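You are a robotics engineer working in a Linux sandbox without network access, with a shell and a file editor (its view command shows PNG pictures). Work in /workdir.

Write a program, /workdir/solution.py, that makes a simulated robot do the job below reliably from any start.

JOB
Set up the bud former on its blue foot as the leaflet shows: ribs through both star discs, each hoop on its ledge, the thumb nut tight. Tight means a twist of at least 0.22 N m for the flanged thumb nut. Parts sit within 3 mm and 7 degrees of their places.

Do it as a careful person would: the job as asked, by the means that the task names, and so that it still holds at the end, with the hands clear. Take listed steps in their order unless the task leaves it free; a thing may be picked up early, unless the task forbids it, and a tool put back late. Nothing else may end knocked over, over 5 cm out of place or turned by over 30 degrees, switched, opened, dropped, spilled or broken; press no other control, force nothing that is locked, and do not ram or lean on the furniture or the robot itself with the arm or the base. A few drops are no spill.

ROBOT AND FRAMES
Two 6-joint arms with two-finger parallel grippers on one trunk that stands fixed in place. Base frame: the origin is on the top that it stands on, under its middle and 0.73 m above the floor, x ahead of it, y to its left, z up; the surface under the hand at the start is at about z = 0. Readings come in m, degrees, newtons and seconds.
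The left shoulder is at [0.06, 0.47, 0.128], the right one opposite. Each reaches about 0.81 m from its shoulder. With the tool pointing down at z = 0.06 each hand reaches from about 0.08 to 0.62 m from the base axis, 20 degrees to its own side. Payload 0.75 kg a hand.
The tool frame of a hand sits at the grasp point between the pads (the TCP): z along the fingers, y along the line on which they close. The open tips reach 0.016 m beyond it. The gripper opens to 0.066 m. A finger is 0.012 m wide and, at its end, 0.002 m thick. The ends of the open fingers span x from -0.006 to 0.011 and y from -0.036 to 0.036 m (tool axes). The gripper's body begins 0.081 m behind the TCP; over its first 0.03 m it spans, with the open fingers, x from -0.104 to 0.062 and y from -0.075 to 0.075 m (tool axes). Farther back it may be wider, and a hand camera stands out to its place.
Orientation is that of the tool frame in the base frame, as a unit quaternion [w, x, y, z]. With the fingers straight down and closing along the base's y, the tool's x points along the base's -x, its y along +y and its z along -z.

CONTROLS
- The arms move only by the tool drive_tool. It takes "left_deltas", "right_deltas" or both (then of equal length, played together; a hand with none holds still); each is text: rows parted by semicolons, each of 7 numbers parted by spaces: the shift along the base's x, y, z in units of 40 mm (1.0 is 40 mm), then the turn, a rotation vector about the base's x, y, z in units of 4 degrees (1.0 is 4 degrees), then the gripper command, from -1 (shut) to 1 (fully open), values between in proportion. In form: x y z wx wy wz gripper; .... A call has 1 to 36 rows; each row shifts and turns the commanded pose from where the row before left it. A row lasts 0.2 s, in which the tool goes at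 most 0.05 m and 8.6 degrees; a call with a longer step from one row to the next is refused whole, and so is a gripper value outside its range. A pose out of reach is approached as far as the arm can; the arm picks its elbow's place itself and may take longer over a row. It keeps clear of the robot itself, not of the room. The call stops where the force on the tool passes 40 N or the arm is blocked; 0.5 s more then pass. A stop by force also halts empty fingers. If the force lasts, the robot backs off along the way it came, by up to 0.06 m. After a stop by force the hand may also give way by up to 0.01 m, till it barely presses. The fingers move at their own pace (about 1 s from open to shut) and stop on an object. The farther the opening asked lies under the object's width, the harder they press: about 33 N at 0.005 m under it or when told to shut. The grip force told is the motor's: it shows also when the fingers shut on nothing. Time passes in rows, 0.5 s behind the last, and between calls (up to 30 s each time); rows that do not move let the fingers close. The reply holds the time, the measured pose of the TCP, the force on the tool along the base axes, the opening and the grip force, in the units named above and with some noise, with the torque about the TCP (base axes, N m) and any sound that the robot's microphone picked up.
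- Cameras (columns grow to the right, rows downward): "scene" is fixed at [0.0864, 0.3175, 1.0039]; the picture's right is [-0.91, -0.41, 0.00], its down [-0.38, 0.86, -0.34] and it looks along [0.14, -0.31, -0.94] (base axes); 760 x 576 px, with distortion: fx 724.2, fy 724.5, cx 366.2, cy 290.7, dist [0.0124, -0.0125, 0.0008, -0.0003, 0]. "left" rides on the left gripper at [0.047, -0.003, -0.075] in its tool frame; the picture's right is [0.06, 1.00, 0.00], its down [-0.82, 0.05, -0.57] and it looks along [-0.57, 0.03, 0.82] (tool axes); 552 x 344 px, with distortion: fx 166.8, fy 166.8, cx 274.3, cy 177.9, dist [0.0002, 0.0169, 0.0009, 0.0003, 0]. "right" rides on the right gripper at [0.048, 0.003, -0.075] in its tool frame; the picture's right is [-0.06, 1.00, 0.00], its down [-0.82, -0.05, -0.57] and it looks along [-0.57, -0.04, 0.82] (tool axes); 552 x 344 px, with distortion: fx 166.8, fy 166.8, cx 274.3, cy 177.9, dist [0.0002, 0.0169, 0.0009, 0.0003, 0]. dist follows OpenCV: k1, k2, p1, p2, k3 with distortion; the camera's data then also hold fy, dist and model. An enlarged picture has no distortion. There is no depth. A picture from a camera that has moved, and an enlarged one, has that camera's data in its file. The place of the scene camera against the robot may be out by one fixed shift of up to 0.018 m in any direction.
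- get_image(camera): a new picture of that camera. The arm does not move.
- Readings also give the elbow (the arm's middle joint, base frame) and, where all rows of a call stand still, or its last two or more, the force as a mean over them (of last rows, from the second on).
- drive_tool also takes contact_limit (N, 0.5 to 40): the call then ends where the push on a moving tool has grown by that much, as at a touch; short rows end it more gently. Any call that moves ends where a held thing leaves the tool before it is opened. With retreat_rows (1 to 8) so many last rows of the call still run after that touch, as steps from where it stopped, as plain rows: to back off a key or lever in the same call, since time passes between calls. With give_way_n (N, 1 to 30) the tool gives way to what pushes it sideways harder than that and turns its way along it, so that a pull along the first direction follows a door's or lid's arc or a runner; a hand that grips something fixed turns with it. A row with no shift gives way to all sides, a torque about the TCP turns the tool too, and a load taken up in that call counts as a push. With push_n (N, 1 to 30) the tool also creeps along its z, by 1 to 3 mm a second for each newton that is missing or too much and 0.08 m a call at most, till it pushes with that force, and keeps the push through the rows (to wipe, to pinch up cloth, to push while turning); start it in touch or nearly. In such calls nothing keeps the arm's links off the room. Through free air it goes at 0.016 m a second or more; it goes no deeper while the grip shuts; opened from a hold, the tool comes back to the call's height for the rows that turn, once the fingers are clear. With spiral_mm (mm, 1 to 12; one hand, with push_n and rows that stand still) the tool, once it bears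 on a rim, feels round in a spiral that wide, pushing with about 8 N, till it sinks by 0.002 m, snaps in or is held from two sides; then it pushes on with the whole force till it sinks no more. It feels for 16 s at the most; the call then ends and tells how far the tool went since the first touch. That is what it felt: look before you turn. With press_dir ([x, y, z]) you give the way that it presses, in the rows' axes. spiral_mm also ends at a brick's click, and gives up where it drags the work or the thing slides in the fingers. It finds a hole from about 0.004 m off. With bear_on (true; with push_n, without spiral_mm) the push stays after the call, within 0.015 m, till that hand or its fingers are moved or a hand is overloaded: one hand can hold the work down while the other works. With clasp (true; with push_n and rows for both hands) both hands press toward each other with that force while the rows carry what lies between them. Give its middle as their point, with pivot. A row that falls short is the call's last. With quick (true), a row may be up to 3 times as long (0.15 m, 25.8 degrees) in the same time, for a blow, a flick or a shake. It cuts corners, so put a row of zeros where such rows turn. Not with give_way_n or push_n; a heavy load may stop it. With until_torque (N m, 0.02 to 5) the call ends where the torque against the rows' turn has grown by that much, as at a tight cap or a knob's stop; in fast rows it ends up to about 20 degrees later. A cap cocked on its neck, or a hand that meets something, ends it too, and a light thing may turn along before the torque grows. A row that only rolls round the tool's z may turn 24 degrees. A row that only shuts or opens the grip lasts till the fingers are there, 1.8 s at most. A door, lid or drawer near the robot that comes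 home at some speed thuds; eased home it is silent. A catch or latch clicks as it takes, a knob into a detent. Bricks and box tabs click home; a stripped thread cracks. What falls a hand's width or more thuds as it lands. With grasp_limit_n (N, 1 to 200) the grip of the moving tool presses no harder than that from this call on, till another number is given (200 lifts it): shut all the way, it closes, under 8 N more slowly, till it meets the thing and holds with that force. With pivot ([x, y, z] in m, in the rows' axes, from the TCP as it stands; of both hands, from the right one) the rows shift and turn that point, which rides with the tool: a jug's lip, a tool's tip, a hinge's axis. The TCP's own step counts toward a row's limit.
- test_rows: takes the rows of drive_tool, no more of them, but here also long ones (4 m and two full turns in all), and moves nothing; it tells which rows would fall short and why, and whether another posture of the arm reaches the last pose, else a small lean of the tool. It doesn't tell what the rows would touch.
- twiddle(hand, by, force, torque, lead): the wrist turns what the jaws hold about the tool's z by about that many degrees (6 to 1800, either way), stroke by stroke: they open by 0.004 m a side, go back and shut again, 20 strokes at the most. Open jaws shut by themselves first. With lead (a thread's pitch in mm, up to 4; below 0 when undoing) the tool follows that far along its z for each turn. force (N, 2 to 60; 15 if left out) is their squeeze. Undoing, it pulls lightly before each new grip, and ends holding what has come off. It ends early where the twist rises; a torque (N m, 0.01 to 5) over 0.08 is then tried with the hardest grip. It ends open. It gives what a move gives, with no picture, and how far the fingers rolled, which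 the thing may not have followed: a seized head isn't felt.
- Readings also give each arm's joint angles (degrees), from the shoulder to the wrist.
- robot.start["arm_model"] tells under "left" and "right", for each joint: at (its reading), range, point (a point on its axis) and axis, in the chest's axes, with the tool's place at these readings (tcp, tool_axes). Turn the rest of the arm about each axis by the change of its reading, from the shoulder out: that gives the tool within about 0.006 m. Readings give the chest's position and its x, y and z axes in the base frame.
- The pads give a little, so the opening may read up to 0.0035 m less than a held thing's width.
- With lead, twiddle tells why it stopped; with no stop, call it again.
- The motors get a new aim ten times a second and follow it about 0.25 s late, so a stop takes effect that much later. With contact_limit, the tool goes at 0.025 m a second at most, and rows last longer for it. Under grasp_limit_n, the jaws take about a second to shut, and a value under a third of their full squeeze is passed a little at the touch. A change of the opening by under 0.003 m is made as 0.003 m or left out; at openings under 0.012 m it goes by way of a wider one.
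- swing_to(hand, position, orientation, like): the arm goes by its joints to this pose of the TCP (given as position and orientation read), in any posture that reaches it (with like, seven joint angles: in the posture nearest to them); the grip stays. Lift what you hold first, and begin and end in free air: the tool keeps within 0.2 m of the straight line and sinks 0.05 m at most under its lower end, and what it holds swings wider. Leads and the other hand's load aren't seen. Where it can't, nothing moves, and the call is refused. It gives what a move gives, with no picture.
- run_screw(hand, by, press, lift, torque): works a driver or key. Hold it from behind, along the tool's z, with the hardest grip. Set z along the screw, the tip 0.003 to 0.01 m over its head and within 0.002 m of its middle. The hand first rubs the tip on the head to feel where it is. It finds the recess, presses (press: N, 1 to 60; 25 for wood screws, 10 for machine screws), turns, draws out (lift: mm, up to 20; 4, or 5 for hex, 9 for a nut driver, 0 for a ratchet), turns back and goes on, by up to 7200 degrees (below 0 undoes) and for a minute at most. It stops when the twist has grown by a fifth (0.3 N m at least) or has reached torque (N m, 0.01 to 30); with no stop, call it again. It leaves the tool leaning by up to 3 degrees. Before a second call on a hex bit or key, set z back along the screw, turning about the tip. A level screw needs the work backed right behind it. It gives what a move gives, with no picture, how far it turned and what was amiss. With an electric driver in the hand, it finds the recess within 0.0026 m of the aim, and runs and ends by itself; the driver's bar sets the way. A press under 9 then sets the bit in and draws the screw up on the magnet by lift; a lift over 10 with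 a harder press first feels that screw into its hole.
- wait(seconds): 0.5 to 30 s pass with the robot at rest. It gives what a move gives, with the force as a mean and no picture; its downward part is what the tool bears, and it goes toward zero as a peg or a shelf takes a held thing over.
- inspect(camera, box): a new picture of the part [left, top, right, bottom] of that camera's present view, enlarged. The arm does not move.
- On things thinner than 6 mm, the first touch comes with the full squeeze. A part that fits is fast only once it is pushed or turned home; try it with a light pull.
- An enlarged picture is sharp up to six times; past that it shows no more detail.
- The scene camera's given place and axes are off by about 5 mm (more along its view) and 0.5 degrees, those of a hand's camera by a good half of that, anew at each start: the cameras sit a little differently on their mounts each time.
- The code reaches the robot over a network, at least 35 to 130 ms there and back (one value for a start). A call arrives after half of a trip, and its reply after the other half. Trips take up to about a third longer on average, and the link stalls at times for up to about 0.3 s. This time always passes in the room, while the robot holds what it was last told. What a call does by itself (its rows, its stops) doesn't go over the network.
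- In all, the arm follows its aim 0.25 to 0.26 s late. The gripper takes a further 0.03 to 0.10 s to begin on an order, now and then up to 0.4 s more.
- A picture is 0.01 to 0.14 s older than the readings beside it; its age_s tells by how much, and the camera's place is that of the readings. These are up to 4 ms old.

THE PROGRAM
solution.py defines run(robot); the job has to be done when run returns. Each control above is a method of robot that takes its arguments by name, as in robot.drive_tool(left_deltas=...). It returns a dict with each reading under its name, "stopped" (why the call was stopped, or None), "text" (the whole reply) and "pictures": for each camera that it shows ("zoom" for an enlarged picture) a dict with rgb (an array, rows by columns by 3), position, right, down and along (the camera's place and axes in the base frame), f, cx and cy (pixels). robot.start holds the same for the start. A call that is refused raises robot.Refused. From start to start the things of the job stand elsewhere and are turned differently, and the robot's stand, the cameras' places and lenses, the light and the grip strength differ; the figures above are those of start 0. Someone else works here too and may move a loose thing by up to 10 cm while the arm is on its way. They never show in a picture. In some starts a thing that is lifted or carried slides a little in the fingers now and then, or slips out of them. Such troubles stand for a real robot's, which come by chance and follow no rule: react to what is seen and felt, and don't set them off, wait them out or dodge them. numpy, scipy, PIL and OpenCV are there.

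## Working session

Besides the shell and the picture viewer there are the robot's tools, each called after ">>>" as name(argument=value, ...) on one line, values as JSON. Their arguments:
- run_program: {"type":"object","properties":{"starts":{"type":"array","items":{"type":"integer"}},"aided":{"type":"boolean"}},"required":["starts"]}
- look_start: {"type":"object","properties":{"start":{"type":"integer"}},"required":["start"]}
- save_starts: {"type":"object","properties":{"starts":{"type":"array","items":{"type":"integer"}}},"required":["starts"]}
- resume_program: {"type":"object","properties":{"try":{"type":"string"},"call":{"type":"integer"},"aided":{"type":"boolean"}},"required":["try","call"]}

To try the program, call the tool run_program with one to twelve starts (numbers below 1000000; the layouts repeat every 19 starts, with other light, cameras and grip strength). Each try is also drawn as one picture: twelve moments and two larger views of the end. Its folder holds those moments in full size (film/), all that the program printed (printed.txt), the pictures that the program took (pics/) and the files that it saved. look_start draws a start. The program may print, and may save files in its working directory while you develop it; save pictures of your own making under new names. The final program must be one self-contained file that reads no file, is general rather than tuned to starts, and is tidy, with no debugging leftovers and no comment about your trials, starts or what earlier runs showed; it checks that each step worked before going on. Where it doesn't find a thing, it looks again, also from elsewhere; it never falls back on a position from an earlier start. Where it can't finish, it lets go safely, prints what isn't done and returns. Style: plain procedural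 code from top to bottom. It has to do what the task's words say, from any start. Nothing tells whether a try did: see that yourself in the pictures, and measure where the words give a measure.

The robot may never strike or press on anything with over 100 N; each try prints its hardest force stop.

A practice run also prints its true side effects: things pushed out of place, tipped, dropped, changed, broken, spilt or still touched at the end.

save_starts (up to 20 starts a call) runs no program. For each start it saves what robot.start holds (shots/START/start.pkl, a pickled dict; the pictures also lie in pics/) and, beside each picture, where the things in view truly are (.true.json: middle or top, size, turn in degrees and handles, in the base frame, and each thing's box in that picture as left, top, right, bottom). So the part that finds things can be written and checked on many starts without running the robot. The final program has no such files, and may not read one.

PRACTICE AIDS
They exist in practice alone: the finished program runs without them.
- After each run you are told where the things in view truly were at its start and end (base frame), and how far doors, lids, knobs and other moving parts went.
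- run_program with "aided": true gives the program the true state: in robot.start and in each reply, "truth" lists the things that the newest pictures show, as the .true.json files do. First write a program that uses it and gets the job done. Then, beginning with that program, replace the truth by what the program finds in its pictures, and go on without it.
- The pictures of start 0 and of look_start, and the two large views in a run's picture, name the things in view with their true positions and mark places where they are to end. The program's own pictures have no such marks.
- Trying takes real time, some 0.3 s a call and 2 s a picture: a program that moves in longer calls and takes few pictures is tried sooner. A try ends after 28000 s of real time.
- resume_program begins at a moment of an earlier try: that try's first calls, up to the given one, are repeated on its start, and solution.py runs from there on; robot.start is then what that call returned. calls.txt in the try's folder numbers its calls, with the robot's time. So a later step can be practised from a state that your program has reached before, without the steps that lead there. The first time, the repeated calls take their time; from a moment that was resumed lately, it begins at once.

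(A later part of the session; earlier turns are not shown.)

>>> run_program(starts=[2], aided=true)

```text
start 2: the program ran to its end; ended at 3 s after 12 calls; force stops 0; side effects: none; picture: runs/002_start2/film.png
truly, at the start (base frame, m): plywood rib middle [0.129, 0.134, 0.082], turned -92.0 degrees; plywood rib middle [0.165, 0.133, 0.082], turned -92.0 degrees; plywood rib middle [0.201, 0.132, 0.082], turned -92.0 degrees; plywood rib middle [0.237, 0.131, 0.082], turned -92.0 degrees; plywood rib middle [0.273, 0.13, 0.082], turned -92.0 degrees; plywood rib middle [0.309, 0.129, 0.082], turned -92.0 degrees; plywood rib middle [0.345, 0.128, 0.082], turned -92.0 degrees; plywood rib middle [0.381, 0.127, 0.082], turned -92.0 degrees; short sleeve middle [0.233, 0.332, 0.018], turned -118.0 degrees; wide star disc middle [0.278, 0.245, 0.028], turned -179.0 degrees; long sleeve middle [0.453, 0.047, 0.026], turned 33.0 degrees; narrow star disc middle [0.483, 0.25, 0.028], turned -179.0 degrees; large former hoop middle [0.284, -0.223, 0.03], turned 176.0 degrees; middle former hoop middle [0.441, -0.233, 0.03], turned 176.0 degrees; small former hoop middle [0.284, -0.223, 0.03], turned 176.0 degrees; flanged thumb nut middle [0.454, -0.048, 0.01], turned -89.0 degrees
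truly, at the end (base frame, m): plywood rib middle [0.129, 0.134, 0.082], turned -92.0 degrees; plywood rib middle [0.165, 0.133, 0.082], turned -92.0 degrees; plywood rib middle [0.201, 0.132, 0.082], turned -92.0 degrees; plywood rib middle [0.237, 0.131, 0.082], turned -92.0 degrees; plywood rib middle [0.273, 0.13, 0.082], turned -92.0 degrees; plywood rib middle [0.309, 0.129, 0.082], turned -92.0 degrees; plywood rib middle [0.345, 0.128, 0.082], turned -92.0 degrees; plywood rib middle [0.381, 0.127, 0.082], turned -92.0 degrees; short sleeve middle [0.233, 0.332, 0.018], turned -118.0 degrees; wide star disc middle [0.278, 0.245, 0.028], turned -179.0 degrees; long sleeve middle [0.453, 0.047, 0.026], turned 33.0 degrees; narrow star disc middle [0.483, 0.25, 0.028], turned -179.0 degrees; large former hoop middle [0.284, -0.223, 0.03], turned 176.0 degrees; middle former hoop middle [0.441, -0.233, 0.03], turned 176.0 degrees; small former hoop middle [0.284, -0.223, 0.03], turned 176.0 degrees; flanged thumb nut middle [0.454, -0.048, 0.01], turned -89.0 degrees
 0.2748, -0.1063, -0.9556]), 'f': 1544.2, 'cx': 505.2, 'cy': 804.6, 'age_s': 0.032, 'rgb': (575, 760, 3)}
{'position': array([-0.0512,  0.1314,  1.0067]), 'right': array([-0.3606, -0.9327,  0.    ]), 'down': array([-0.8913,  0.3446, -0.2946]), 'along': array([ 0.2748, -0.1063, -0.9556]), 'f': 3272.1, 'cx': 1047.6, 'cy': 1584.4, 'age_s': 0.032, 'rgb': (575, 760, 3)}
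{'position': array([-0.0512,  0.1314,  1.0067]), 'right': array([-0.3606, -0.9327,  0.    ]), 'down': array([-0.8913,  0.3446, -0.2946]), 'along': array([ 0.2748, -0.1063, -0.9556]), 'f': 2979.1, 'cx': 359.9, 'cy': 1521.0, 'age_s': 0.032, 'rgb': (575, 760, 3)}
{'position': array([-0.0512,  0.1314,  1.0067]), 'right': array([-0.3606, -0.9327,  0.    ]), 'down': array([-0.8913,  0.3446, -0.2946]), 'along': array([ 0.2748, -0.1063, -0.9556]), 'f': 3269.4, 'cx': 932.4, 'cy': 1124.6, 'age_s': 0.022, 'rgb': (575, 760, 3)}
{'position': array([-0.0512,  0.1314,  1.0067]), 'right': array([-0.3606, -0.9327,  0.    ]), 'down': array([-0.8913,  0.3446, -0.2946]), 'along': array([ 0.2748, -0.1063, -0.9556]), 'f': 3086.6, 'cx': 277.8, 'cy': 1186.4, 'age_s': 0.045, 'rgb': (575, 760, 3)}
{'position': array([-0.0512,  0.1314,  1.0067]), 'right': array([-0.3606, -0.9327,  0.    ]), 'down': array([-0.8913,  0.3446, -0.2946]), 'along': array([ 0.2748, -0.1063, -0.9556]), 'f': 3628.9, 'cx': 259.8, 'cy': 578.9, 'age_s': 0.035, 'rgb': (575, 760, 3)}
{'position': array([-0.0512,  0.1314,  1.0067]), 'right': array([-0.3606, -0.9327,  0.    ]), 'down': array([-0.8913,  0.3446, -0.2946]), 'along': array([ 0.2748, -0.1063, -0.9556]), 'f': 3266.6, 'cx': 702.7, 'cy': 521.1, 'age_s': 0.025, 'rgb': (575, 760, 3)}
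{'position': array([-0.0512,  0.1314,  1.0067]), 'right': array([-0.3606, -0.9327,  0.    ]), 'down': array([-0.8913,  0.3446, -0.2946]), 'along': array([ 0.2748, -0.1063, -0.9556]), 'f': 3269.4, 'cx': 1162.4, 'cy': 636.4, 'age_s': 0.026, 'rgb': (575, 760, 3)}
{'position': array([-0.0512,  0.1314,  1.0067]), 'right': array([-0.3606, -0.9327,  0.    ]), 'down': array([-0.8913,  0.3446, -0.2946]), 'along': array([ 0.2748, -0.1063, -0.9556]), 'f': 3632.3, 'cx': 1121.6, 'cy': 132.3, 'age_s': 0.016, 'rgb': (575, 760, 3)}
{'position': array([-0.0512,  0.1314,  1.0067]), 'right': array([-0.3606, -0.9327,  0.    ]), 'down': array([-0.8913,  0.3446, -0.2946]), 'along': array([ 0.2748, -0.1063, -0.9556]), 'f': 5453.4, 'cx': 343.6, 'cy': 1349.1, 'age_s': 0.039, 'rgb': (575, 760, 3)}
9.60 times; it has an f, cx and cy of its own
```

```bash
cd /workdir; ls -R runs/002_start2 | head -60; head -c 2500 runs/002_start2/printed.txt; cat runs/002_start2/calls.txt
```

```text
runs/002_start2:
calls.txt
film
film.png
pics
printed.txt
solution.py

runs/002_start2/film:
00_0s.png
01_0s.png
02_0s.png
03_2s.png
04_2s.png
05_2s.png
06_2s.png
07_2s.png
08_2s.png
09_3s.png
10_3s.png
11_3s.png

runs/002_start2/pics:
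000_left.json
000_left.png
000_right.json
000_right.png
000_scene.json
000_scene.png
002_scene.json
002_scene.png
003_zoom.json
003_zoom.png
004_zoom.json
004_zoom.png
005_zoom.json
005_zoom.png
006_zoom.json
006_zoom.png
007_zoom.json
007_zoom.png
008_zoom.json
008_zoom.png
009_zoom.json
009_zoom.png
010_zoom.json
010_zoom.png
011_zoom.json
011_zoom.png
012_zoom.json
012_zoom.png
clock: 2.2
left_position: [0.3043, 0.3636, 0.2831]
left_orientation: [-0.004, 0.001, 1.0, 0.002]
left_contact_force: [8.2, -5.3, 4.8]
left_torque: [-0.17, -0.32, 0.01]
left_grip_width: 0.0661
left_finger_force: 0.1
left_joint angles: [23.6, -16.3, 0.0, 96.7, 0.0, 100.2, 23.4]
left_elbow: [0.0349, 0.4809, 0.4329]
right_position: [0.2115, -0.3588, 0.2863]
right_orientation: [-0.001, -0.002, 1.0, 0.001]
right_contact_force: [4.7, 4.7, 4.0]
right_torque: [0.13, -0.31, -0.05]
right_grip_width: 0.0661
right_finger_force: 0.2
right_joint angles: [36.1, -31.0, 0.0, 107.5, 0.2, 103.6, 35.9]
right_elbow: [-0.024, -0.531, 0.4161]
left joints allow a turn about the tool's z of: [190.0, -150.0]
right joints allow a turn about the tool's z of: [140.0, -210.0]
chest position: [0.0, 0.0001, 0.1279]
chest axes: [[1.0, 0.0, 0.0], [0.0, 1.0, 0.0], [0.0, 0.0, 1.0]]
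dict_keys([])
taken
{'position': array([-0.0512,  0.1314,  1.0067]), 'right': array([-0.3606, -0.9327,  0.    ]), 'down': array([-0.8913,  0.3446, -0.2946]), 'along': array([ 0.2748, -0.1063, -0.9556]), 'f': 1544.2, 'cx': 505.2, 'cy': 804.6, 'age_s': 0.032, 'rgb': (575, 760, 3)}
{'position': array([-0.0512,  0.1314,  1.0067]), 'right': array([-0.3606, -0.9327,  0.    ]), 'down': array([-0.8913,  0.3446, -0.2946]), 'along': array([ 0.2748, -0.1063, -0.9556]), 'f': 3272.1, 'cx': 1047.6, 'cy': 1584.4, 'age_s': 0.032, 'rgb': (575, 760, 3)}
{'position': array([-0.0512,  0.1314,  1.0067]), 'right': array([-0.3606, -0.9327,  0.    ]), 'down': array([-0.8913,  0.3446, -0.2946]), 'along': array([ 0.2748, -0.1063, -0.9556]), 'f': 2979.1, 'cx': 359.9, 'cy': 1521.0, 'age_s': 0.032, 'rgb': (575, 760, 3)}
{'position': array([-0.0512,  0.1314,  1.0067]), 'right': array([-0.3606, -0.9327,  0.    ]), 'down': array([-0.8913,  0.3446, -0.2946]), 'along': array([ 0.2748, -0.1063, -0.9556]), 'f': 3269.4, 'cx': 932.4, 'cy': 1124.6, 'age_s': 0.022, 'rgb': (575, 760, 3)}
{'position': array([-0.0512,  0.1314,  1.0067]), 'right': array([-0.3606, -0.9327,  0.    ]), 'down': array([-0.8913,  0.3446, -0.2946]), 'along': array([ 0.2748, -0.1063, -0.9556]), 'f': 3086.6, 'cx': 277.8, 'cy': 1186.4, 'age_s': 0.045, 'rgb': (575, 760, 3)}
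{'position': array([-0.0512,  0.1314,  1.0067]), 'right': array([-0.3606, -0.9327,  0.    ]), 'down': array([-0.8913,  0.3446, -0.2946]), 'along': array([ 0.2748, -0.1063, -0.9556]), 'f': 3628.9, 'cx': 259.8, 'cy': 578.9, 'age_s': 0.035, 'rgb': (575, 760, 3)}
{'position': array([-0.0512,  0.1314,  1.0067]), 'right':1 2.2 s drive_tool
2 2.2 s get_image
3 2.3 s inspect
4 2.4 s inspect
5 2.5 s inspect
6 2.6 s inspect
7 2.7 s inspect
8 2.8 s inspect
9 2.9 s inspect
10 3.0 s inspect
11 3.1 s inspect
12 3.2 s inspect
```

```bash
cd /workdir; cat > mont.py <<'EOF'
import sys
from PIL import Image
out=sys.argv[1]; cols=int(sys.argv[2]); sc=float(sys.argv[3])
ims=[Image.open(f).convert('RGB') for f in sys.argv[4:]]
ims=[i.resize((int(i.width*sc),int(i.height*sc)),Image.LANCZOS) for i in ims]
w=max(i.width for i in ims);h=max(i.height for i in ims)
rows=(len(ims)+cols-1)//cols
g=Image.new('RGB',(w*cols,h*rows))
for k,i in enumerate(ims): g.paste(i,((k%cols)*w,(k//cols)*h))
g.save(out)
EOF
P=runs/002_start2/pics; python3 mont.py v/a.png 2 1 $P/004_zoom.png $P/005_zoom.png $P/006_zoom.png $P/007_zoom.png;  python3 mont.py v/b.png 2 1 $P/008_zoom.png $P/009_zoom.png $P/010_zoom.png $P/012_zoom.png
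```

```text
(no output)
```

View /workdir/v/a.png

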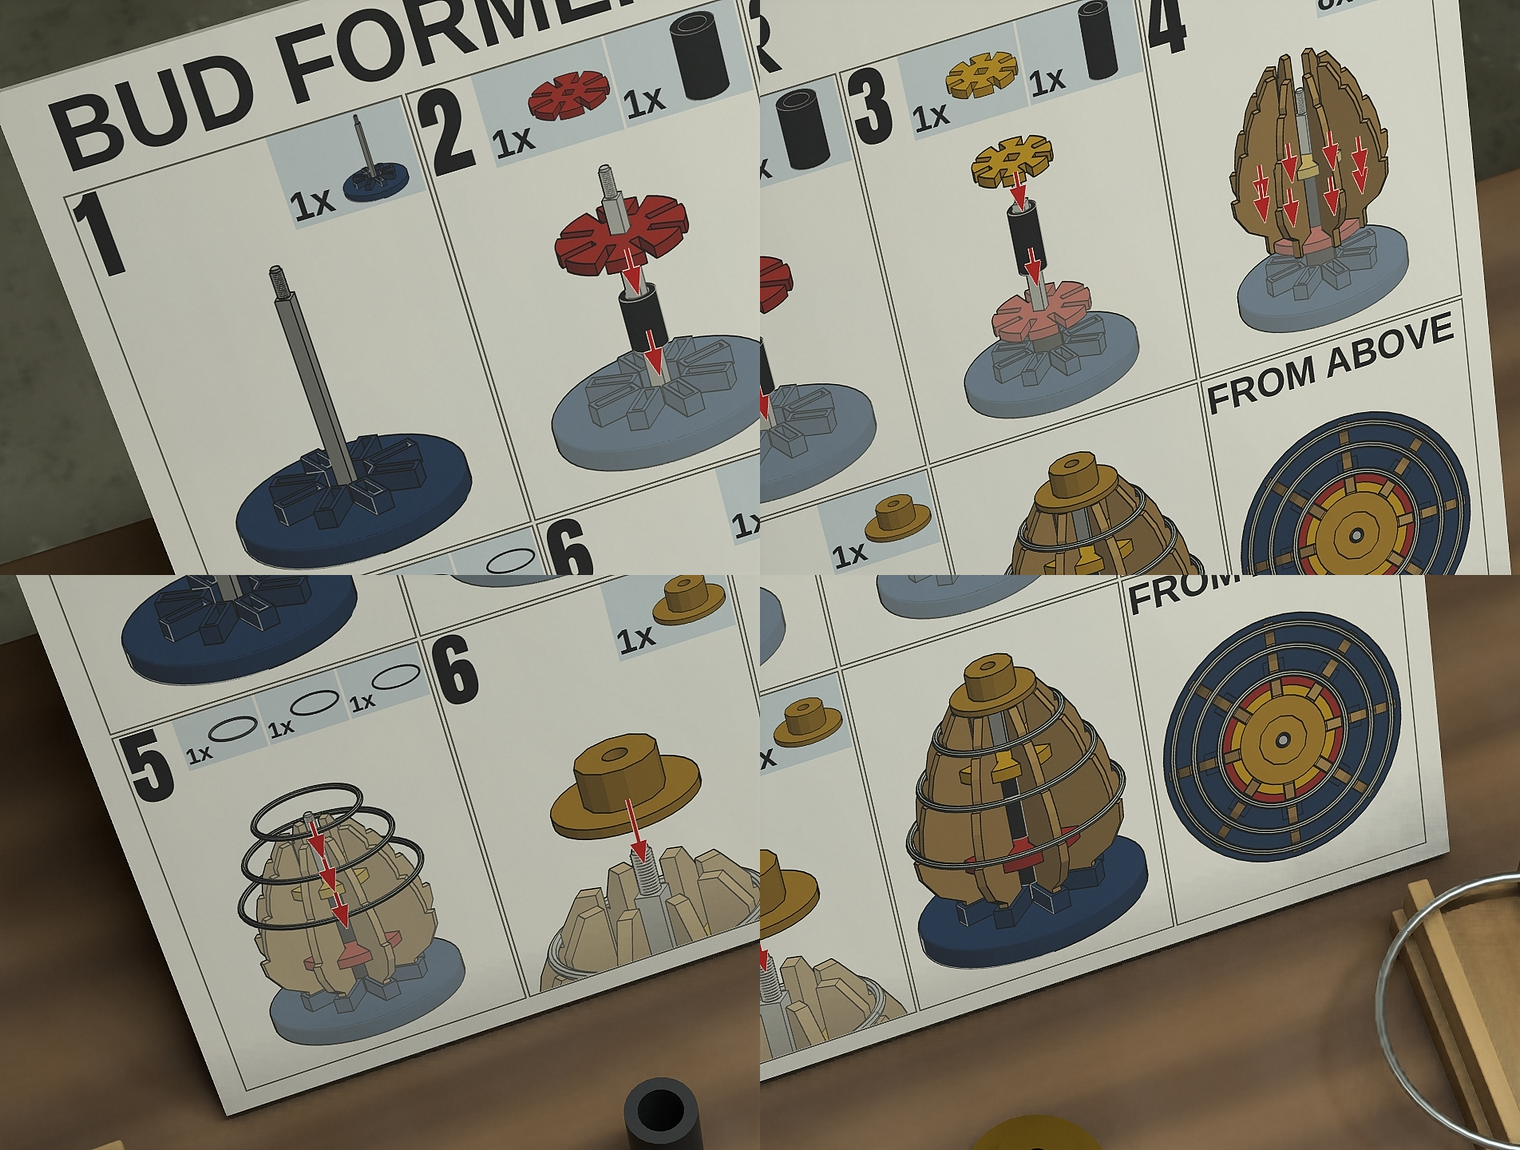

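View /workdir/v/b.png

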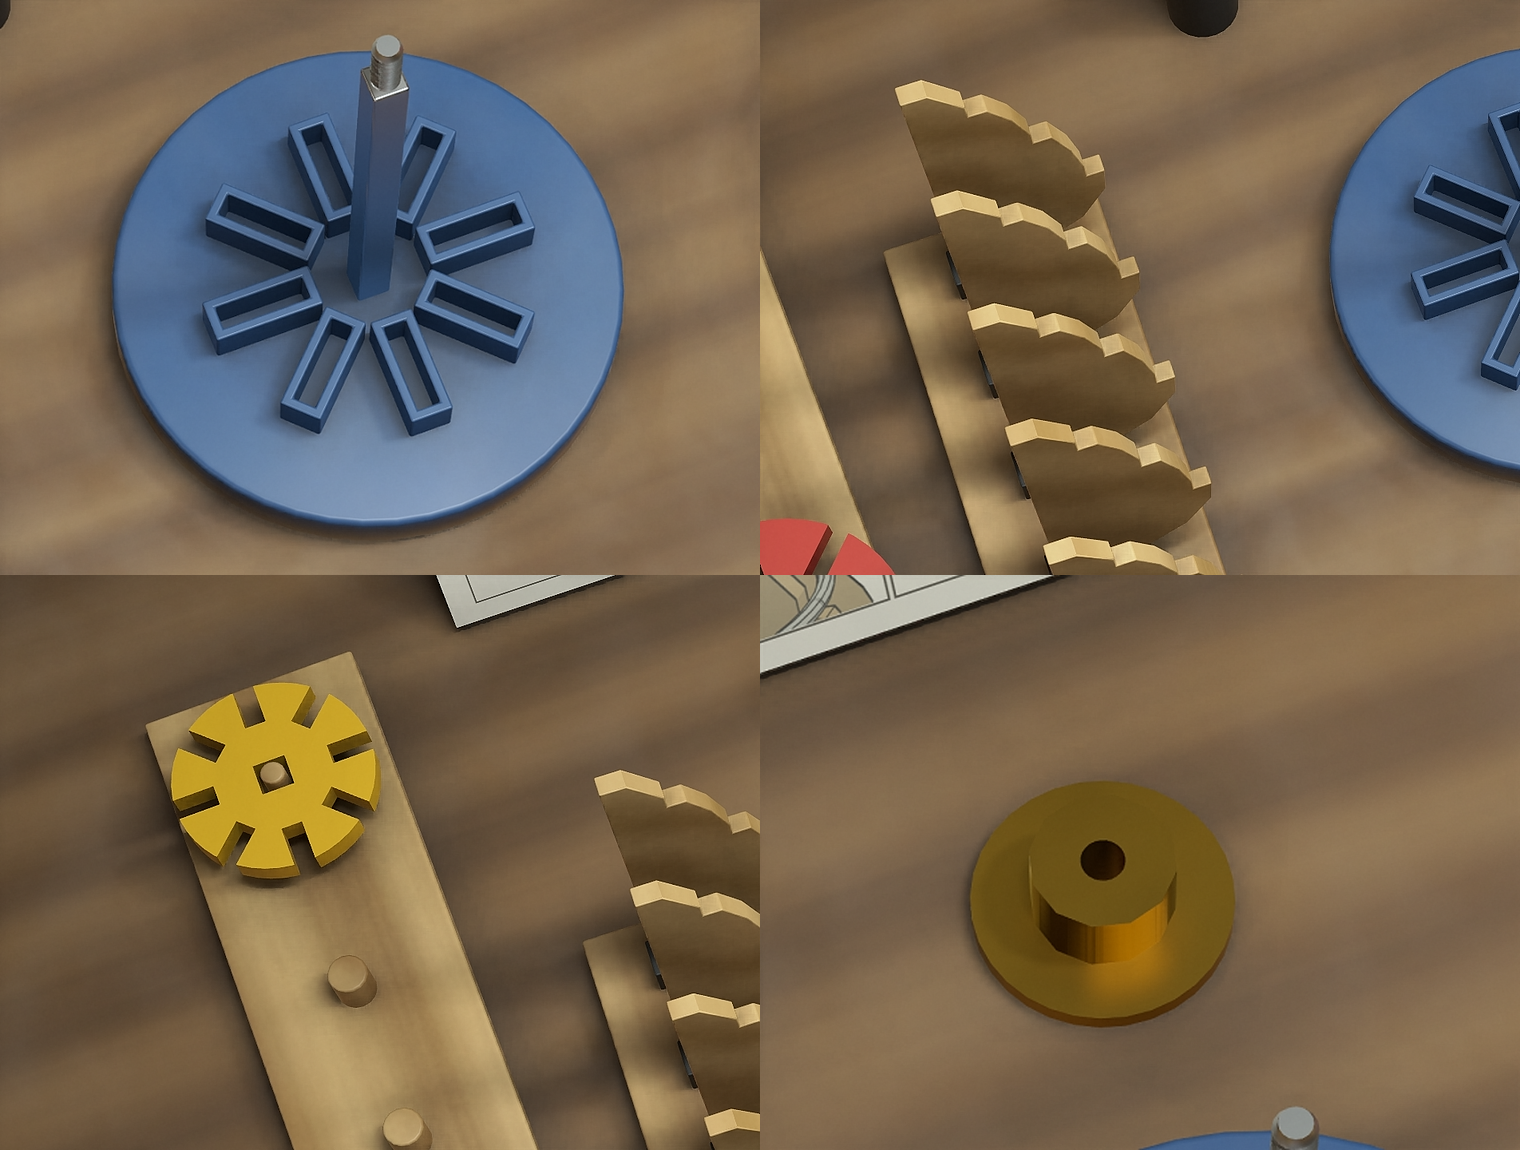

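```bash
cd /workdir; cat > solution.py <<'EOF'
import numpy as np, time, os
from scipy.spatial.transform import Rotation as Rot
def run(robot):
    t0=time.time()
    def show(tag,r,h='left'):
        q=r[h+'_orientation']; R=Rot.from_quat([q[1],q[2],q[3],q[0]])
        e=(R*Rot.from_quat([0,1,0,0]).inv()).as_rotvec(degrees=True)
        print(tag, round(r['clock'],1), np.round(np.array(r[h+'_position'])*1000,1), np.round(e,2), r[h+'_contact_force'], r[h+'_joint angles'], r['stopped'], 'real %.1f'%(time.time()-t0))
    show('start',robot.start)
    def mv(d,n=1,tail=0,**k):
        rows=["%f %f %f 0 0 0 1"%tuple(np.array(d)/40/n)]*n+["0 0 0 0 0 0 1"]*tail
        r=robot.drive_tool(left_deltas="; ".join(rows),**k)
        show(str(d),r)
        return r
    mv([0,0,0]); mv([0,0,0]); mv([0,0,0])
    mv([-100,-150,0],8)
    mv([0,0,0]); mv([0,0,0]); mv([0,0,0],1,5)
    show('wait',robot.wait(seconds=3))
    for ax in range(3):
        for s in (1,-1):
            for k in range(8):
                d=[0,0,0]; d[ax]=s
                mv(d)
    for k in range(4):
        mv([10,0,0],2,2); mv([-10,0,0],2,2)
    r=robot.test_rows(left_deltas="0 -10 0 0 0 0 1")
    print(r)
EOF
```

```text
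(no output)
```

>>> run_program(starts=[2])

```text
start 2: the program ran to its end; ended at 61 s after 65 calls; force stops 0; side effects: none; picture: runs/003_start2/film.png
truly, at the start (base frame, m): plywood rib middle [0.129, 0.134, 0.082], turned -92.0 degrees; plywood rib middle [0.165, 0.133, 0.082], turned -92.0 degrees; plywood rib middle [0.201, 0.132, 0.082], turned -92.0 degrees; plywood rib middle [0.237, 0.131, 0.082], turned -92.0 degrees; plywood rib middle [0.273, 0.13, 0.082], turned -92.0 degrees; plywood rib middle [0.309, 0.129, 0.082], turned -92.0 degrees; plywood rib middle [0.345, 0.128, 0.082], turned -92.0 degrees; plywood rib middle [0.381, 0.127, 0.082], turned -92.0 degrees; short sleeve middle [0.233, 0.332, 0.018], turned -118.0 degrees; wide star disc middle [0.278, 0.245, 0.028], turned -179.0 degrees; long sleeve middle [0.453, 0.047, 0.026], turned 33.0 degrees; narrow star disc middle [0.483, 0.25, 0.028], turned -179.0 degrees; large former hoop middle [0.284, -0.223, 0.03], turned 176.0 degrees; middle former hoop middle [0.441, -0.233, 0.03], turned 176.0 degrees; small former hoop middle [0.284, -0.223, 0.03], turned 176.0 degrees; flanged thumb nut middle [0.454, -0.048, 0.01], turned -89.0 degrees
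truly, at the end (base frame, m): plywood rib middle [0.129, 0.134, 0.082], turned -92.0 degrees; plywood rib middle [0.165, 0.133, 0.082], turned -92.0 degrees; plywood rib middle [0.201, 0.132, 0.082], turned -92.0 degrees; plywood rib middle [0.237, 0.131, 0.082], turned -92.0 degrees; plywood rib middle [0.273, 0.13, 0.082], turned -92.0 degrees; plywood rib middle [0.309, 0.129, 0.082], turned -92.0 degrees; plywood rib middle [0.345, 0.128, 0.082], turned -92.0 degrees; plywood rib middle [0.381, 0.127, 0.082], turned -92.0 degrees; short sleeve middle [0.233, 0.332, 0.018], turned -118.0 degrees; wide star disc middle [0.278, 0.245, 0.028], turned -179.0 degrees; long sleeve middle [0.453, 0.047, 0.026], turned 33.0 degrees; narrow star disc middle [0.483, 0.25, 0.028], turned -179.0 degrees; large former hoop middle [0.284, -0.223, 0.03], turned 176.0 degrees; middle former hoop middle [0.441, -0.233, 0.03], turned 176.0 degrees; small former hoop middle [0.284, -0.223, 0.03], turned 176.0 degrees; flanged thumb nut middle [0.454, -0.048, 0.01], turned -89.0 degrees
] [-6.0, 7.2, -6.5] [50.0, 11.6, 0.0, 75.8, -0.1, 93.5, 49.8] None real 42.4
[0, 0, -1] 44.2 [327.4 152.3 223.7] [ 0.8   0.57 -0.11] [-6.3, 6.5, -6.8] [50.0, 11.6, 0.0, 75.8, -0.1, 93.5, 49.8] None real 43.1
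[0, 0, -1] 45.0 [327.5 152.3 223.8] [ 0.8   0.46 -0.11] [0.9, -1.7, 1.3] [50.0, 11.6, 0.0, 75.8, -0.1, 93.5, 49.8] None real 43.9
[0, 0, -1] 45.8 [327.6 152.2 223.7] [ 0.8   0.46 -0.11] [3.5, -3.2, 4.8] [50.0, 11.6, 0.0, 75.8, -0.1, 93.5, 49.8] None real 45.3
[0, 0, -1] 46.5 [327.8 151.8 223.4] [ 0.57  0.23 -0.11] [4.2, -5.8, 6.1] [50.0, 11.6, 0.0, 75.8, -0.1, 93.3, 49.8] None real 46.2
[0, 0, -1] 47.3 [327.7 151.8 223.2] [ 0.69  0.23 -0.11] [3.1, -2.3, 4.4] [50.0, 11.6, 0.0, 75.9, -0.1, 93.3, 49.8] None real 46.9
[0, 0, -1] 48.1 [328.  151.9 221.9] [ 0.69  0.23 -0.11] [4.1, -5.1, 5.5] [50.0, 11.6, 0.0, 76.1, -0.1, 93.0, 49.8] None real 47.4
[0, 0, -1] 48.9 [328.  151.6 221.3] [ 0.57  0.23 -0.11] [4.6, -4.6, 5.5] [50.0, 11.6, 0.0, 76.2, -0.1, 92.8, 49.8] None real 47.9
[0, 0, -1] 49.7 [328.1 151.6 220.3] [ 0.57  0.23 -0.11] [5.3, -5.7, 5.2] [50.0, 11.6, 0.0, 76.4, -0.1, 92.7, 49.8] None real 48.7
[10, 0, 0] 51.1 [336.5 153.3 219.7] [0.46 0.23 0.  ] [-8.3, 10.1, -6.3] [48.9, 12.4, 0.0, 75.5, -0.1, 92.6, 48.9] None real 50.1
[-10, 0, 0] 52.5 [329.7 151.2 213.5] [ 1.15  0.8  -0.11] [8.2, -9.7, 5.8] [49.8, 12.4, 0.0, 76.6, -0.1, 92.4, 49.7] None real 51.8
[10, 0, 0] 53.9 [335.4 152.1 218.7] [0.46 0.23 0.  ] [-9.1, 9.3, -7.2] [49.2, 12.4, 0.0, 75.6, -0.1, 92.5, 49.1] None real 52.7
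[-10, 0, 0] 55.3 [329.3 151.6 213.6] [ 1.26  0.92 -0.11] [9.0, -10.3, 4.8] [49.9, 12.4, 0.0, 76.6, -0.1, 92.5, 49.7] None real 53.8
[10, 0, 0] 56.7 [336.1 153.  218.8] [0.46 0.23 0.  ] [-8.1, 9.0, -6.4] [49.0, 12.4, 0.0, 75.7, -0.1, 92.5, 49.0] None real 55.0
[-10, 0, 0] 58.0 [329.3 151.1 214.1] [ 1.26  0.8  -0.11] [8.6, -7.9, 5.4] [49.9, 12.4, 0.0, 76.5, -0.1, 92.5, 49.7] None real 57.2
[10, 0, 0] 59.4 [336.  152.7 219.3] [0.57 0.23 0.  ] [-8.5, 9.0, -7.3] [49.0, 12.4, 0.0, 75.6, -0.1, 92.6, 49.0] None real 58.7
[-10, 0, 0] 60.8 [330.8 151.7 214.8] [ 1.15  0.69 -0.11] [7.7, -7.1, 6.0] [49.7, 12.4, 0.0, 76.4, -0.1, 92.5, 49.6] None real 59.7
{'stopped': None, 'text': 'left hand would fall short: row 1 (row 1: the arm is stretched; short by 0.26 m and 0.0 degrees; no clear posture reaches the last pose from here)', 'left hand would fall short': 'row 1 (row 1: the arm is stretched; short by 0.26 m and 0.0 degrees; no clear posture reaches the last pose from here)', 'pictures': {}}
```

```bash
cd /workdir; cat runs/003*/printed.txt | cut -c1-900
```

```text
start 0.0 [428.  302.6 218.1] [ 0.23  0.46 -0.11] [0.9, -0.5, -0.4] [24.4, 9.1, 0.0, 80.3, 0.0, 91.2, 24.3] None real 0.0
[0, 0, 0] 0.8 [427.8 302.8 218.1] [0.23 0.46 0.  ] [-5.0, 3.5, -3.8] [24.4, 9.1, 0.0, 80.3, 0.0, 91.2, 24.3] None real 0.7
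[0, 0, 0] 1.6 [427.8 302.8 218.2] [0.23 0.46 0.  ] [-3.9, 1.4, -3.6] [24.4, 9.1, 0.0, 80.3, 0.0, 91.2, 24.3] None real 1.3
[0, 0, 0] 2.4 [427.9 302.8 218.3] [0.23 0.46 0.  ] [-3.9, 3.1, -3.4] [24.4, 9.1, 0.0, 80.3, 0.0, 91.2, 24.3] None real 2.9
[-100, -150, 0] 4.7 [326.5 154.6 218.6] [ 0.34  0.23 -0.11] [-8.2, 10.4, -6.3] [49.8, 10.7, 0.0, 78.0, 0.0, 91.7, 49.7] None real 4.4
[0, 0, 0] 5.4 [326.1 153.8 219.3] [ 0.34  0.23 -0.11] [-8.0, 10.1, -8.1] [49.9, 10.8, 0.0, 77.8, 0.0, 91.8, 49.8] None real 5.0
[0, 0, 0] 6.2 [326.1 153.7 219.5] [ 0.34  0.23 -0.11] [-7.1, 10.0, -6.3] [49.9, 10.8, 0.0, 77.7, 0.0, 91.8, 49.8] None real 6.6
[0, 0, 0] 8.0 [326.2 153.5 219.7] [ 0.34  0.11 -0.11] [-6.4, 8.5, -5.4] [49.9, 10.8, 0.0, 77.7, 0.0, 91.8, 49.8] None real 7.8
wait 11.6 [326.6 153.1 219.8] [ 0.34  0.11 -0.11] [-4.9, 6.5, -3.4] [50.0, 10.9, 0.0, 77.5, -0.1, 91.9, 49.8] None real 10.1
[1, 0, 0] 12.4 [326.7 153.  219.4] [ 0.34  0.11 -0.11] [-8.5, 9.3, -6.2] [50.0, 11.0, 0.0, 77.5, -0.1, 91.9, 49.8] None real 11.8
[1, 0, 0] 13.2 [327.3 152.  220.1] [ 0.34  0.11 -0.11] [-9.6, 10.8, -8.4] [50.0, 11.2, 0.0, 77.1, -0.1, 92.1, 49.8] None real 12.6
[1, 0, 0] 14.0 [328.  152.3 219.7] [ 0.34  0.11 -0.11] [-9.5, 10.6, -6.3] [49.9, 11.3, 0.0, 77.0, -0.1, 92.1, 49.8] None real 13.3
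[1, 0, 0] 14.8 [329.2 152.1 220.3] [ 0.34  0.11 -0.11] [-8.9, 10.2, -7.8] [49.8, 11.4, 0.0, 76.7, -0.1, 92.2, 49.7] None real 13.9
[1, 0, 0] 15.6 [330.  152.3 219.9] [0.34 0.11 0.  ] [-9.4, 9.7, -7.7] [49.7, 11.6, 0.0, 76.6, -0.1, 92.2, 49.6] None real 14.5
[1, 0, 0] 16.3 [331.1 152.2 220.5] [0.34 0.11 0.  ] [-9.1, 10.3, -7.0] [49.6, 11.7, 0.0, 76.3, -0.1, 92.4, 49.5] None real 15.1
[1, 0, 0] 17.1 [332.7 152.  219.5] [0.46 0.23 0.  ] [-9.2, 10.5, -6.3] [49.4, 12.0, 0.0, 76.1, -0.1, 92.4, 49.3] None real 16.0
[1, 0, 0] 17.9 [333.3 152.2 219.6] [0.46 0.23 0.  ] [-7.9, 8.4, -5.5] [49.3, 12.0, 0.0, 76.0, -0.1, 92.4, 49.3] None real 17.4
[-1, 0, 0] 18.7 [333.5 152.2 219.7] [0.46 0.23 0.  ] [-7.8, 7.7, -4.5] [49.3, 12.0, 0.0, 76.0, -0.1, 92.4, 49.2] None real 18.0
[-1, 0, 0] 19.5 [333.6 152.2 219.8] [0.46 0.23 0.  ] [-6.2, 6.8, -4.0] [49.3, 12.0, 0.0, 75.9, -0.1, 92.4, 49.2] None real 18.7
[-1, 0, 0] 20.3 [333.6 152.1 219.8] [0.46 0.23 0.  ] [-2.3, 2.5, -2.1] [49.3, 12.0, 0.0, 75.9, -0.1, 92.4, 49.2] None real 19.3
[-1, 0, 0] 21.1 [333.6 152.1 219.8] [0.46 0.23 0.  ] [2.0, -1.2, 2.0] [49.3, 12.1, 0.0, 75.9, -0.1, 92.5, 49.2] None real 19.9
[-1, 0, 0] 21.9 [332.6 151.5 219.7] [ 0.46  0.23 -0.11] [2.9, -4.0, 3.7] [49.5, 12.1, 0.0, 75.9, -0.1, 92.5, 49.4] None real 20.5
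[-1, 0, 0] 22.7 [331.5 151.  219.7] [ 0.46  0.23 -0.11] [4.0, -3.8, 3.1] [49.6, 12.1, 0.0, 75.9, -0.1, 92.5, 49.5] None real 21.2
[-1, 0, 0] 23.4 [330.6 150.9 218.4] [ 0.57  0.34 -0.11] [6.4, -5.9, 3.8] [49.7, 12.1, 0.0, 76.1, -0.1, 92.5, 49.6] None real 22.6
[-1, 0, 0] 24.2 [329.3 151.4 216.6] [ 0.92  0.57 -0.11] [6.8, -6.5, 5.6] [49.8, 12.1, 0.0, 76.5, -0.1, 92.5, 49.7] None real 23.4
[0, 1, 0] 25.0 [329.2 151.5 216.4] [ 0.92  0.57 -0.11] [6.9, -6.5, 5.3] [49.8, 12.1, 0.0, 76.6, -0.1, 92.5, 49.7] None real 24.0
[0, 1, 0] 25.8 [329.  152.  215.6] [ 1.03  0.69 -0.11] [6.6, -8.3, 5.3] [49.8, 12.0, 0.0, 76.8, -0.1, 92.4, 49.7] None real 24.7
[0, 1, 0] 26.6 [328.6 152.5 214.9] [ 1.15  0.8  -0.11] [7.9, -9.3, 5.0] [49.8, 12.0, 0.0, 76.9, -0.1, 92.4, 49.7] None real 25.4
[0, 1, 0] 27.4 [328.5 153.4 212.8] [1.26 0.92 0.  ] [7.6, -10.2, 5.3] [49.8, 12.0, 0.0, 77.3, -0.1, 92.3, 49.7] None real 26.2
[0, 1, 0] 28.2 [328.8 154.  212.5] [1.37 1.03 0.  ] [8.2, -10.4, 4.4] [49.7, 12.0, 0.0, 77.4, -0.1, 92.3, 49.6] None real 26.8
[0, 1, 0] 29.0 [328.2 155.1 210.4] [1.6  1.15 0.  ] [9.3, -12.6, 5.7] [49.6, 12.0, 0.0, 77.8, -0.1, 92.1, 49.5] None real 28.2
[0, 1, 0] 29.8 [328.9 155.8 210.2] [1.6  1.15 0.  ] [9.4, -12.6, 4.9] [49.5, 12.0, 0.0, 77.9, -0.1, 92.1, 49.4] None real 28.8
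[0, 1, 0] 30.6 [329.1 156.9 211.1] [1.49 1.15 0.  ] [8.6, -11.3, 4.1] [49.4, 11.7, 0.0, 78.1, -0.1, 92.1, 49.3] None real 29.4
[0, -1, 0] 31.4 [329.1 157.  211.1] [1.49 1.15 0.  ] [9.1, -9.5, 3.9] [49.4, 11.7, 0.0, 78.1, -0.1, 92.1, 49.3] None real 30.0
[0, -1, 0] 32.1 [329.  157.1 211.2] [1.49 1.15 0.  ] [3.6, -3.2, -0.3] [49.4, 11.7, 0.0, 78.1, -0.1, 92.1, 49.3] None real 30.7
[0, -1, 0] 32.9 [329.  157.1 211.4] [1.49 1.15 0.  ] [5.1, -4.0, 0.4] [49.4, 11.7, 0.0, 78.1, -0.1, 92.1, 49.3] None real 31.4
[0, -1, 0] 33.7 [328.7 156.7 211.5] [1.37 1.03 0.  ] [1.2, -1.0, -1.9] [49.4, 11.6, 0.0, 78.1, -0.1, 92.1, 49.3] None real 32.0
[0, -1, 0] 34.5 [328.2 155.8 212.7] [ 1.26  0.92 -0.11] [-2.3, 4.3, -7.3] [49.6, 11.6, 0.0, 77.9, -0.1, 92.1, 49.4] None real 33.5
[0, -1, 0] 35.3 [327.9 154.9 213.6] [ 1.26  0.8  -0.11] [-3.9, 5.1, -7.4] [49.7, 11.6, 0.0, 77.7, -0.1, 92.1, 49.6] None real 34.2
[0, -1, 0] 36.1 [327.2 154.  213.9] [ 1.26  0.8  -0.11] [-2.6, 4.1, -5.4] [49.8, 11.6, 0.0, 77.7, -0.1, 92.1, 49.7] None real 34.7
[0, -1, 0] 36.9 [327.6 153.2 215.1] [ 1.03  0.57 -0.11] [-4.7, 7.5, -7.2] [49.9, 11.6, 0.0, 77.4, -0.1, 92.1, 49.8] None real 35.4
[0, 0, 1] 37.7 [327.8 152.6 217.1] [ 0.8   0.46 -0.11] [-5.1, 8.1, -7.7] [49.9, 11.6, 0.0, 77.0, -0.1, 92.3, 49.8] None real 36.3
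[0, 0, 1] 38.6 [327.9 152.2 219.5] [ 0.69  0.34 -0.11] [-3.9, 5.0, -4.6] [49.9, 11.6, 0.0, 76.6, -0.1, 92.6, 49.8] None real 37.4
[0, 0, 1] 39.4 [327.9 152.4 220.1] [ 0.8   0.57 -0.11] [-5.9, 8.3, -7.0] [49.9, 11.6, 0.0, 76.5, -0.1, 92.8, 49.8] None real 37.9
[0, 0, 1] 40.2 [327.7 152.4 220.3] [ 0.8   0.57 -0.11] [-5.9, 7.5, -6.2] [49.9, 11.6, 0.0, 76.5, -0.1, 92.9, 49.8] None real 39.5
[0, 0, 1] 41.0 [327.4 152.7 220.6] [ 0.92  0.57 -0.11] [-6.0, 7.3, -7.1] [49.9, 11.6, 0.0, 76.4, -0.1, 93.1, 49.8] None real 40.3
[0, 0, 1] 41.8 [327.4 152.8 220.9] [ 0.92  0.57 -0.11] [-5.5, 6.9, -6.7] [50.0, 11.6, 0.0, 76.3, -0.1, 93.1, 49.8] None real 41.0
[0, 0, 1] 42.6 [327.1 152.6 222.5] [ 0.92  0.57 -0.11] [-6.2, 6.8, -7.7] [50.0, 11.6, 0.0, 76.1, -0.1, 93.4, 49.8] None real 41.7
[0, 0, 1] 43.4 [327.4 152.4 223.5] [ 0.8   0.57 -0.11] [-6.0, 7.2, -6.5] [50.0, 11.6, 0.0, 75.8, -0.1, 93.5, 49.8] None real 42.4
[0, 0, -1] 44.2 [327.4 152.3 223.7] [ 0.8   0.57 -0.11] [-6.3, 6.5, -6.8] [50.0, 11.6, 0.0, 75.8, -0.1, 93.5, 49.8] None real 43.1
[0, 0, -1] 45.0 [327.5 152.3 223.8] [ 0.8   0.46 -0.11] [0.9, -1.7, 1.3] [50.0, 11.6, 0.0, 75.8, -0.1, 93.5, 49.8] None real 43.9
[0, 0, -1] 45.8 [327.6 152.2 223.7] [ 0.8   0.46 -0.11] [3.5, -3.2, 4.8] [50.0, 11.6, 0.0, 75.8, -0.1, 93.5, 49.8] None real 45.3
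[0, 0, -1] 46.5 [327.8 151.8 223.4] [ 0.57  0.23 -0.11] [4.2, -5.8, 6.1] [50.0, 11.6, 0.0, 75.8, -0.1, 93.3, 49.8] None real 46.2
[0, 0, -1] 47.3 [327.7 151.8 223.2] [ 0.69  0.23 -0.11] [3.1, -2.3, 4.4] [50.0, 11.6, 0.0, 75.9, -0.1, 93.3, 49.8] None real 46.9
[0, 0, -1] 48.1 [328.  151.9 221.9] [ 0.69  0.23 -0.11] [4.1, -5.1, 5.5] [50.0, 11.6, 0.0, 76.1, -0.1, 93.0, 49.8] None real 47.4
[0, 0, -1] 48.9 [328.  151.6 221.3] [ 0.57  0.23 -0.11] [4.6, -4.6, 5.5] [50.0, 11.6, 0.0, 76.2, -0.1, 92.8, 49.8] None real 47.9
[0, 0, -1] 49.7 [328.1 151.6 220.3] [ 0.57  0.23 -0.11] [5.3, -5.7, 5.2] [50.0, 11.6, 0.0, 76.4, -0.1, 92.7, 49.8] None real 48.7
[10, 0, 0] 51.1 [336.5 153.3 219.7] [0.46 0.23 0.  ] [-8.3, 10.1, -6.3] [48.9, 12.4, 0.0, 75.5, -0.1, 92.6, 48.9] None real 50.1
[-10, 0, 0] 52.5 [329.7 151.2 213.5] [ 1.15  0.8  -0.11] [8.2, -9.7, 5.8] [49.8, 12.4, 0.0, 76.6, -0.1, 92.4, 49.7] None real 51.8
[10, 0, 0] 53.9 [335.4 152.1 218.7] [0.46 0.23 0.  ] [-9.1, 9.3, -7.2] [49.2, 12.4, 0.0, 75.6, -0.1, 92.5, 49.1] None real 52.7
[-10, 0, 0] 55.3 [329.3 151.6 213.6] [ 1.26  0.92 -0.11] [9.0, -10.3, 4.8] [49.9, 12.4, 0.0, 76.6, -0.1, 92.5, 49.7] None real 53.8
[10, 0, 0] 56.7 [336.1 153.  218.8] [0.46 0.23 0.  ] [-8.1, 9.0, -6.4] [49.0, 12.4, 0.0, 75.7, -0.1, 92.5, 49.0] None real 55.0
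[-10, 0, 0] 58.0 [329.3 151.1 214.1] [ 1.26  0.8  -0.11] [8.6, -7.9, 5.4] [49.9, 12.4, 0.0, 76.5, -0.1, 92.5, 49.7] None real 57.2
[10, 0, 0] 59.4 [336.  152.7 219.3] [0.57 0.23 0.  ] [-8.5, 9.0, -7.3] [49.0, 12.4, 0.0, 75.6, -0.1, 92.6, 49.0] None real 58.7
[-10, 0, 0] 60.8 [330.8 151.7 214.8] [ 1.15  0.69 -0.11] [7.7, -7.1, 6.0] [49.7, 12.4, 0.0, 76.4, -0.1, 92.5, 49.6] None real 59.7
{'stopped': None, 'text': 'left hand would fall short: row 1 (row 1: the arm is stretched; short by 0.26 m and 0.0 degrees; no clear posture reaches the last pose from here)', 'left hand would fall short': 'row 1 (row 1: the arm is stretched; short by 0.26 m and 0.0 degrees; no clear posture reaches the last pose from here)', 'pictures': {}}
```

```bash
cd /workdir; cat > t1.py <<'EOF'
import pickle, numpy as np, cv2
from scipy import ndimage as ni
def proj(p,X):
    d=np.asarray(X,float)-p['position']; z=d@p['along']; x=d@p['right']/z; y=d@p['down']/z
    if 'dist' in p:
        k1,k2,p1,p2,k3=p['dist']; r2=x*x+y*y; s=1+k1*r2+k2*r2*r2
        x,y=x*s+2*p1*x*y+p2*(r2+2*x*x), y*s+p1*(r2+2*y*y)+2*p2*x*y
    return np.stack([p['f']*x+p['cx'],p.get('fy',p['f'])*y+p['cy']],-1)
xs=np.arange(0.0,0.62,0.002); ys=np.arange(-0.4,0.5,0.002)
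G=np.stack(np.meshgrid(xs,ys,indexing='ij'),-1)
tiles=[]
for i in range(19):
    p=pickle.load(open(f'shots/{i}/start.pkl','rb'))['pictures']['scene']
    uv=proj(p,np.dstack([G,np.full(G.shape[:2],0.012)])).astype(np.float32)
    o=cv2.remap(p['rgb'],uv[...,0],uv[...,1],cv2.INTER_LINEAR)
    f=o.astype(float); m=(f[...,2]>1.45*f[...,0])&(f[...,2]>50)
    yy,xx=np.mgrid[-50:51,-50:51]; rr=np.hypot(xx,yy)*2
    k=(rr<68)*1.0-((rr>72)&(rr<90))*1.0
    s=cv2.filter2D(m.astype(np.float32),-1,k.astype(np.float32))
    a,b=np.unravel_index(s.argmax(),s.shape); c=np.array([xs[a],ys[b]])
    print(i,c.round(3),'L %.3f R %.3f'%(np.linalg.norm(c-[.06,.47]),np.linalg.norm(c-[.06,-.47])))
    tiles.append(o[::-1,::-1])
tiles.append(0*tiles[0])
g=np.vstack([np.hstack(tiles[k:k+4]) for k in range(0,20,4)])
cv2.imwrite('v/a.png',cv2.resize(g[...,::-1],None,fx=0.85,fy=0.85,interpolation=cv2.INTER_AREA))
EOF
python3 t1.py
```

```text
0 [ 0.322 -0.038] L 0.572 R 0.505
1 [ 0.326 -0.028] L 0.565 R 0.516
2 [ 0.312 -0.04 ] L 0.569 R 0.498
3 [ 0.374 -0.032] L 0.592 R 0.539
4 [0.318 0.006] L 0.531 R 0.541
5 [ 0.316 -0.046] L 0.576 R 0.495
6 [ 0.306 -0.024] L 0.552 R 0.509
7 [ 0.314 -0.014] L 0.547 R 0.522
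8 [ 0.316 -0.02 ] L 0.553 R 0.518
9 [ 0.38 -0.01] L 0.577 R 0.560
10 [0.38 0.01] L 0.560 R 0.577
11 [ 0.328 -0.036] L 0.573 R 0.510
12 [0.32  0.082] L 0.467 R 0.610
13 [ 0.312 -0.018] L 0.549 R 0.518
14 [ 0.344 -0.042] L 0.585 R 0.514
15 [ 0.314 -0.004] L 0.538 R 0.531
16 [ 0.376 -0.022] L 0.585 R 0.548
17 [ 0.32  -0.026] L 0.560 R 0.515
18 [ 0.384 -0.04 ] L 0.604 R 0.538
```

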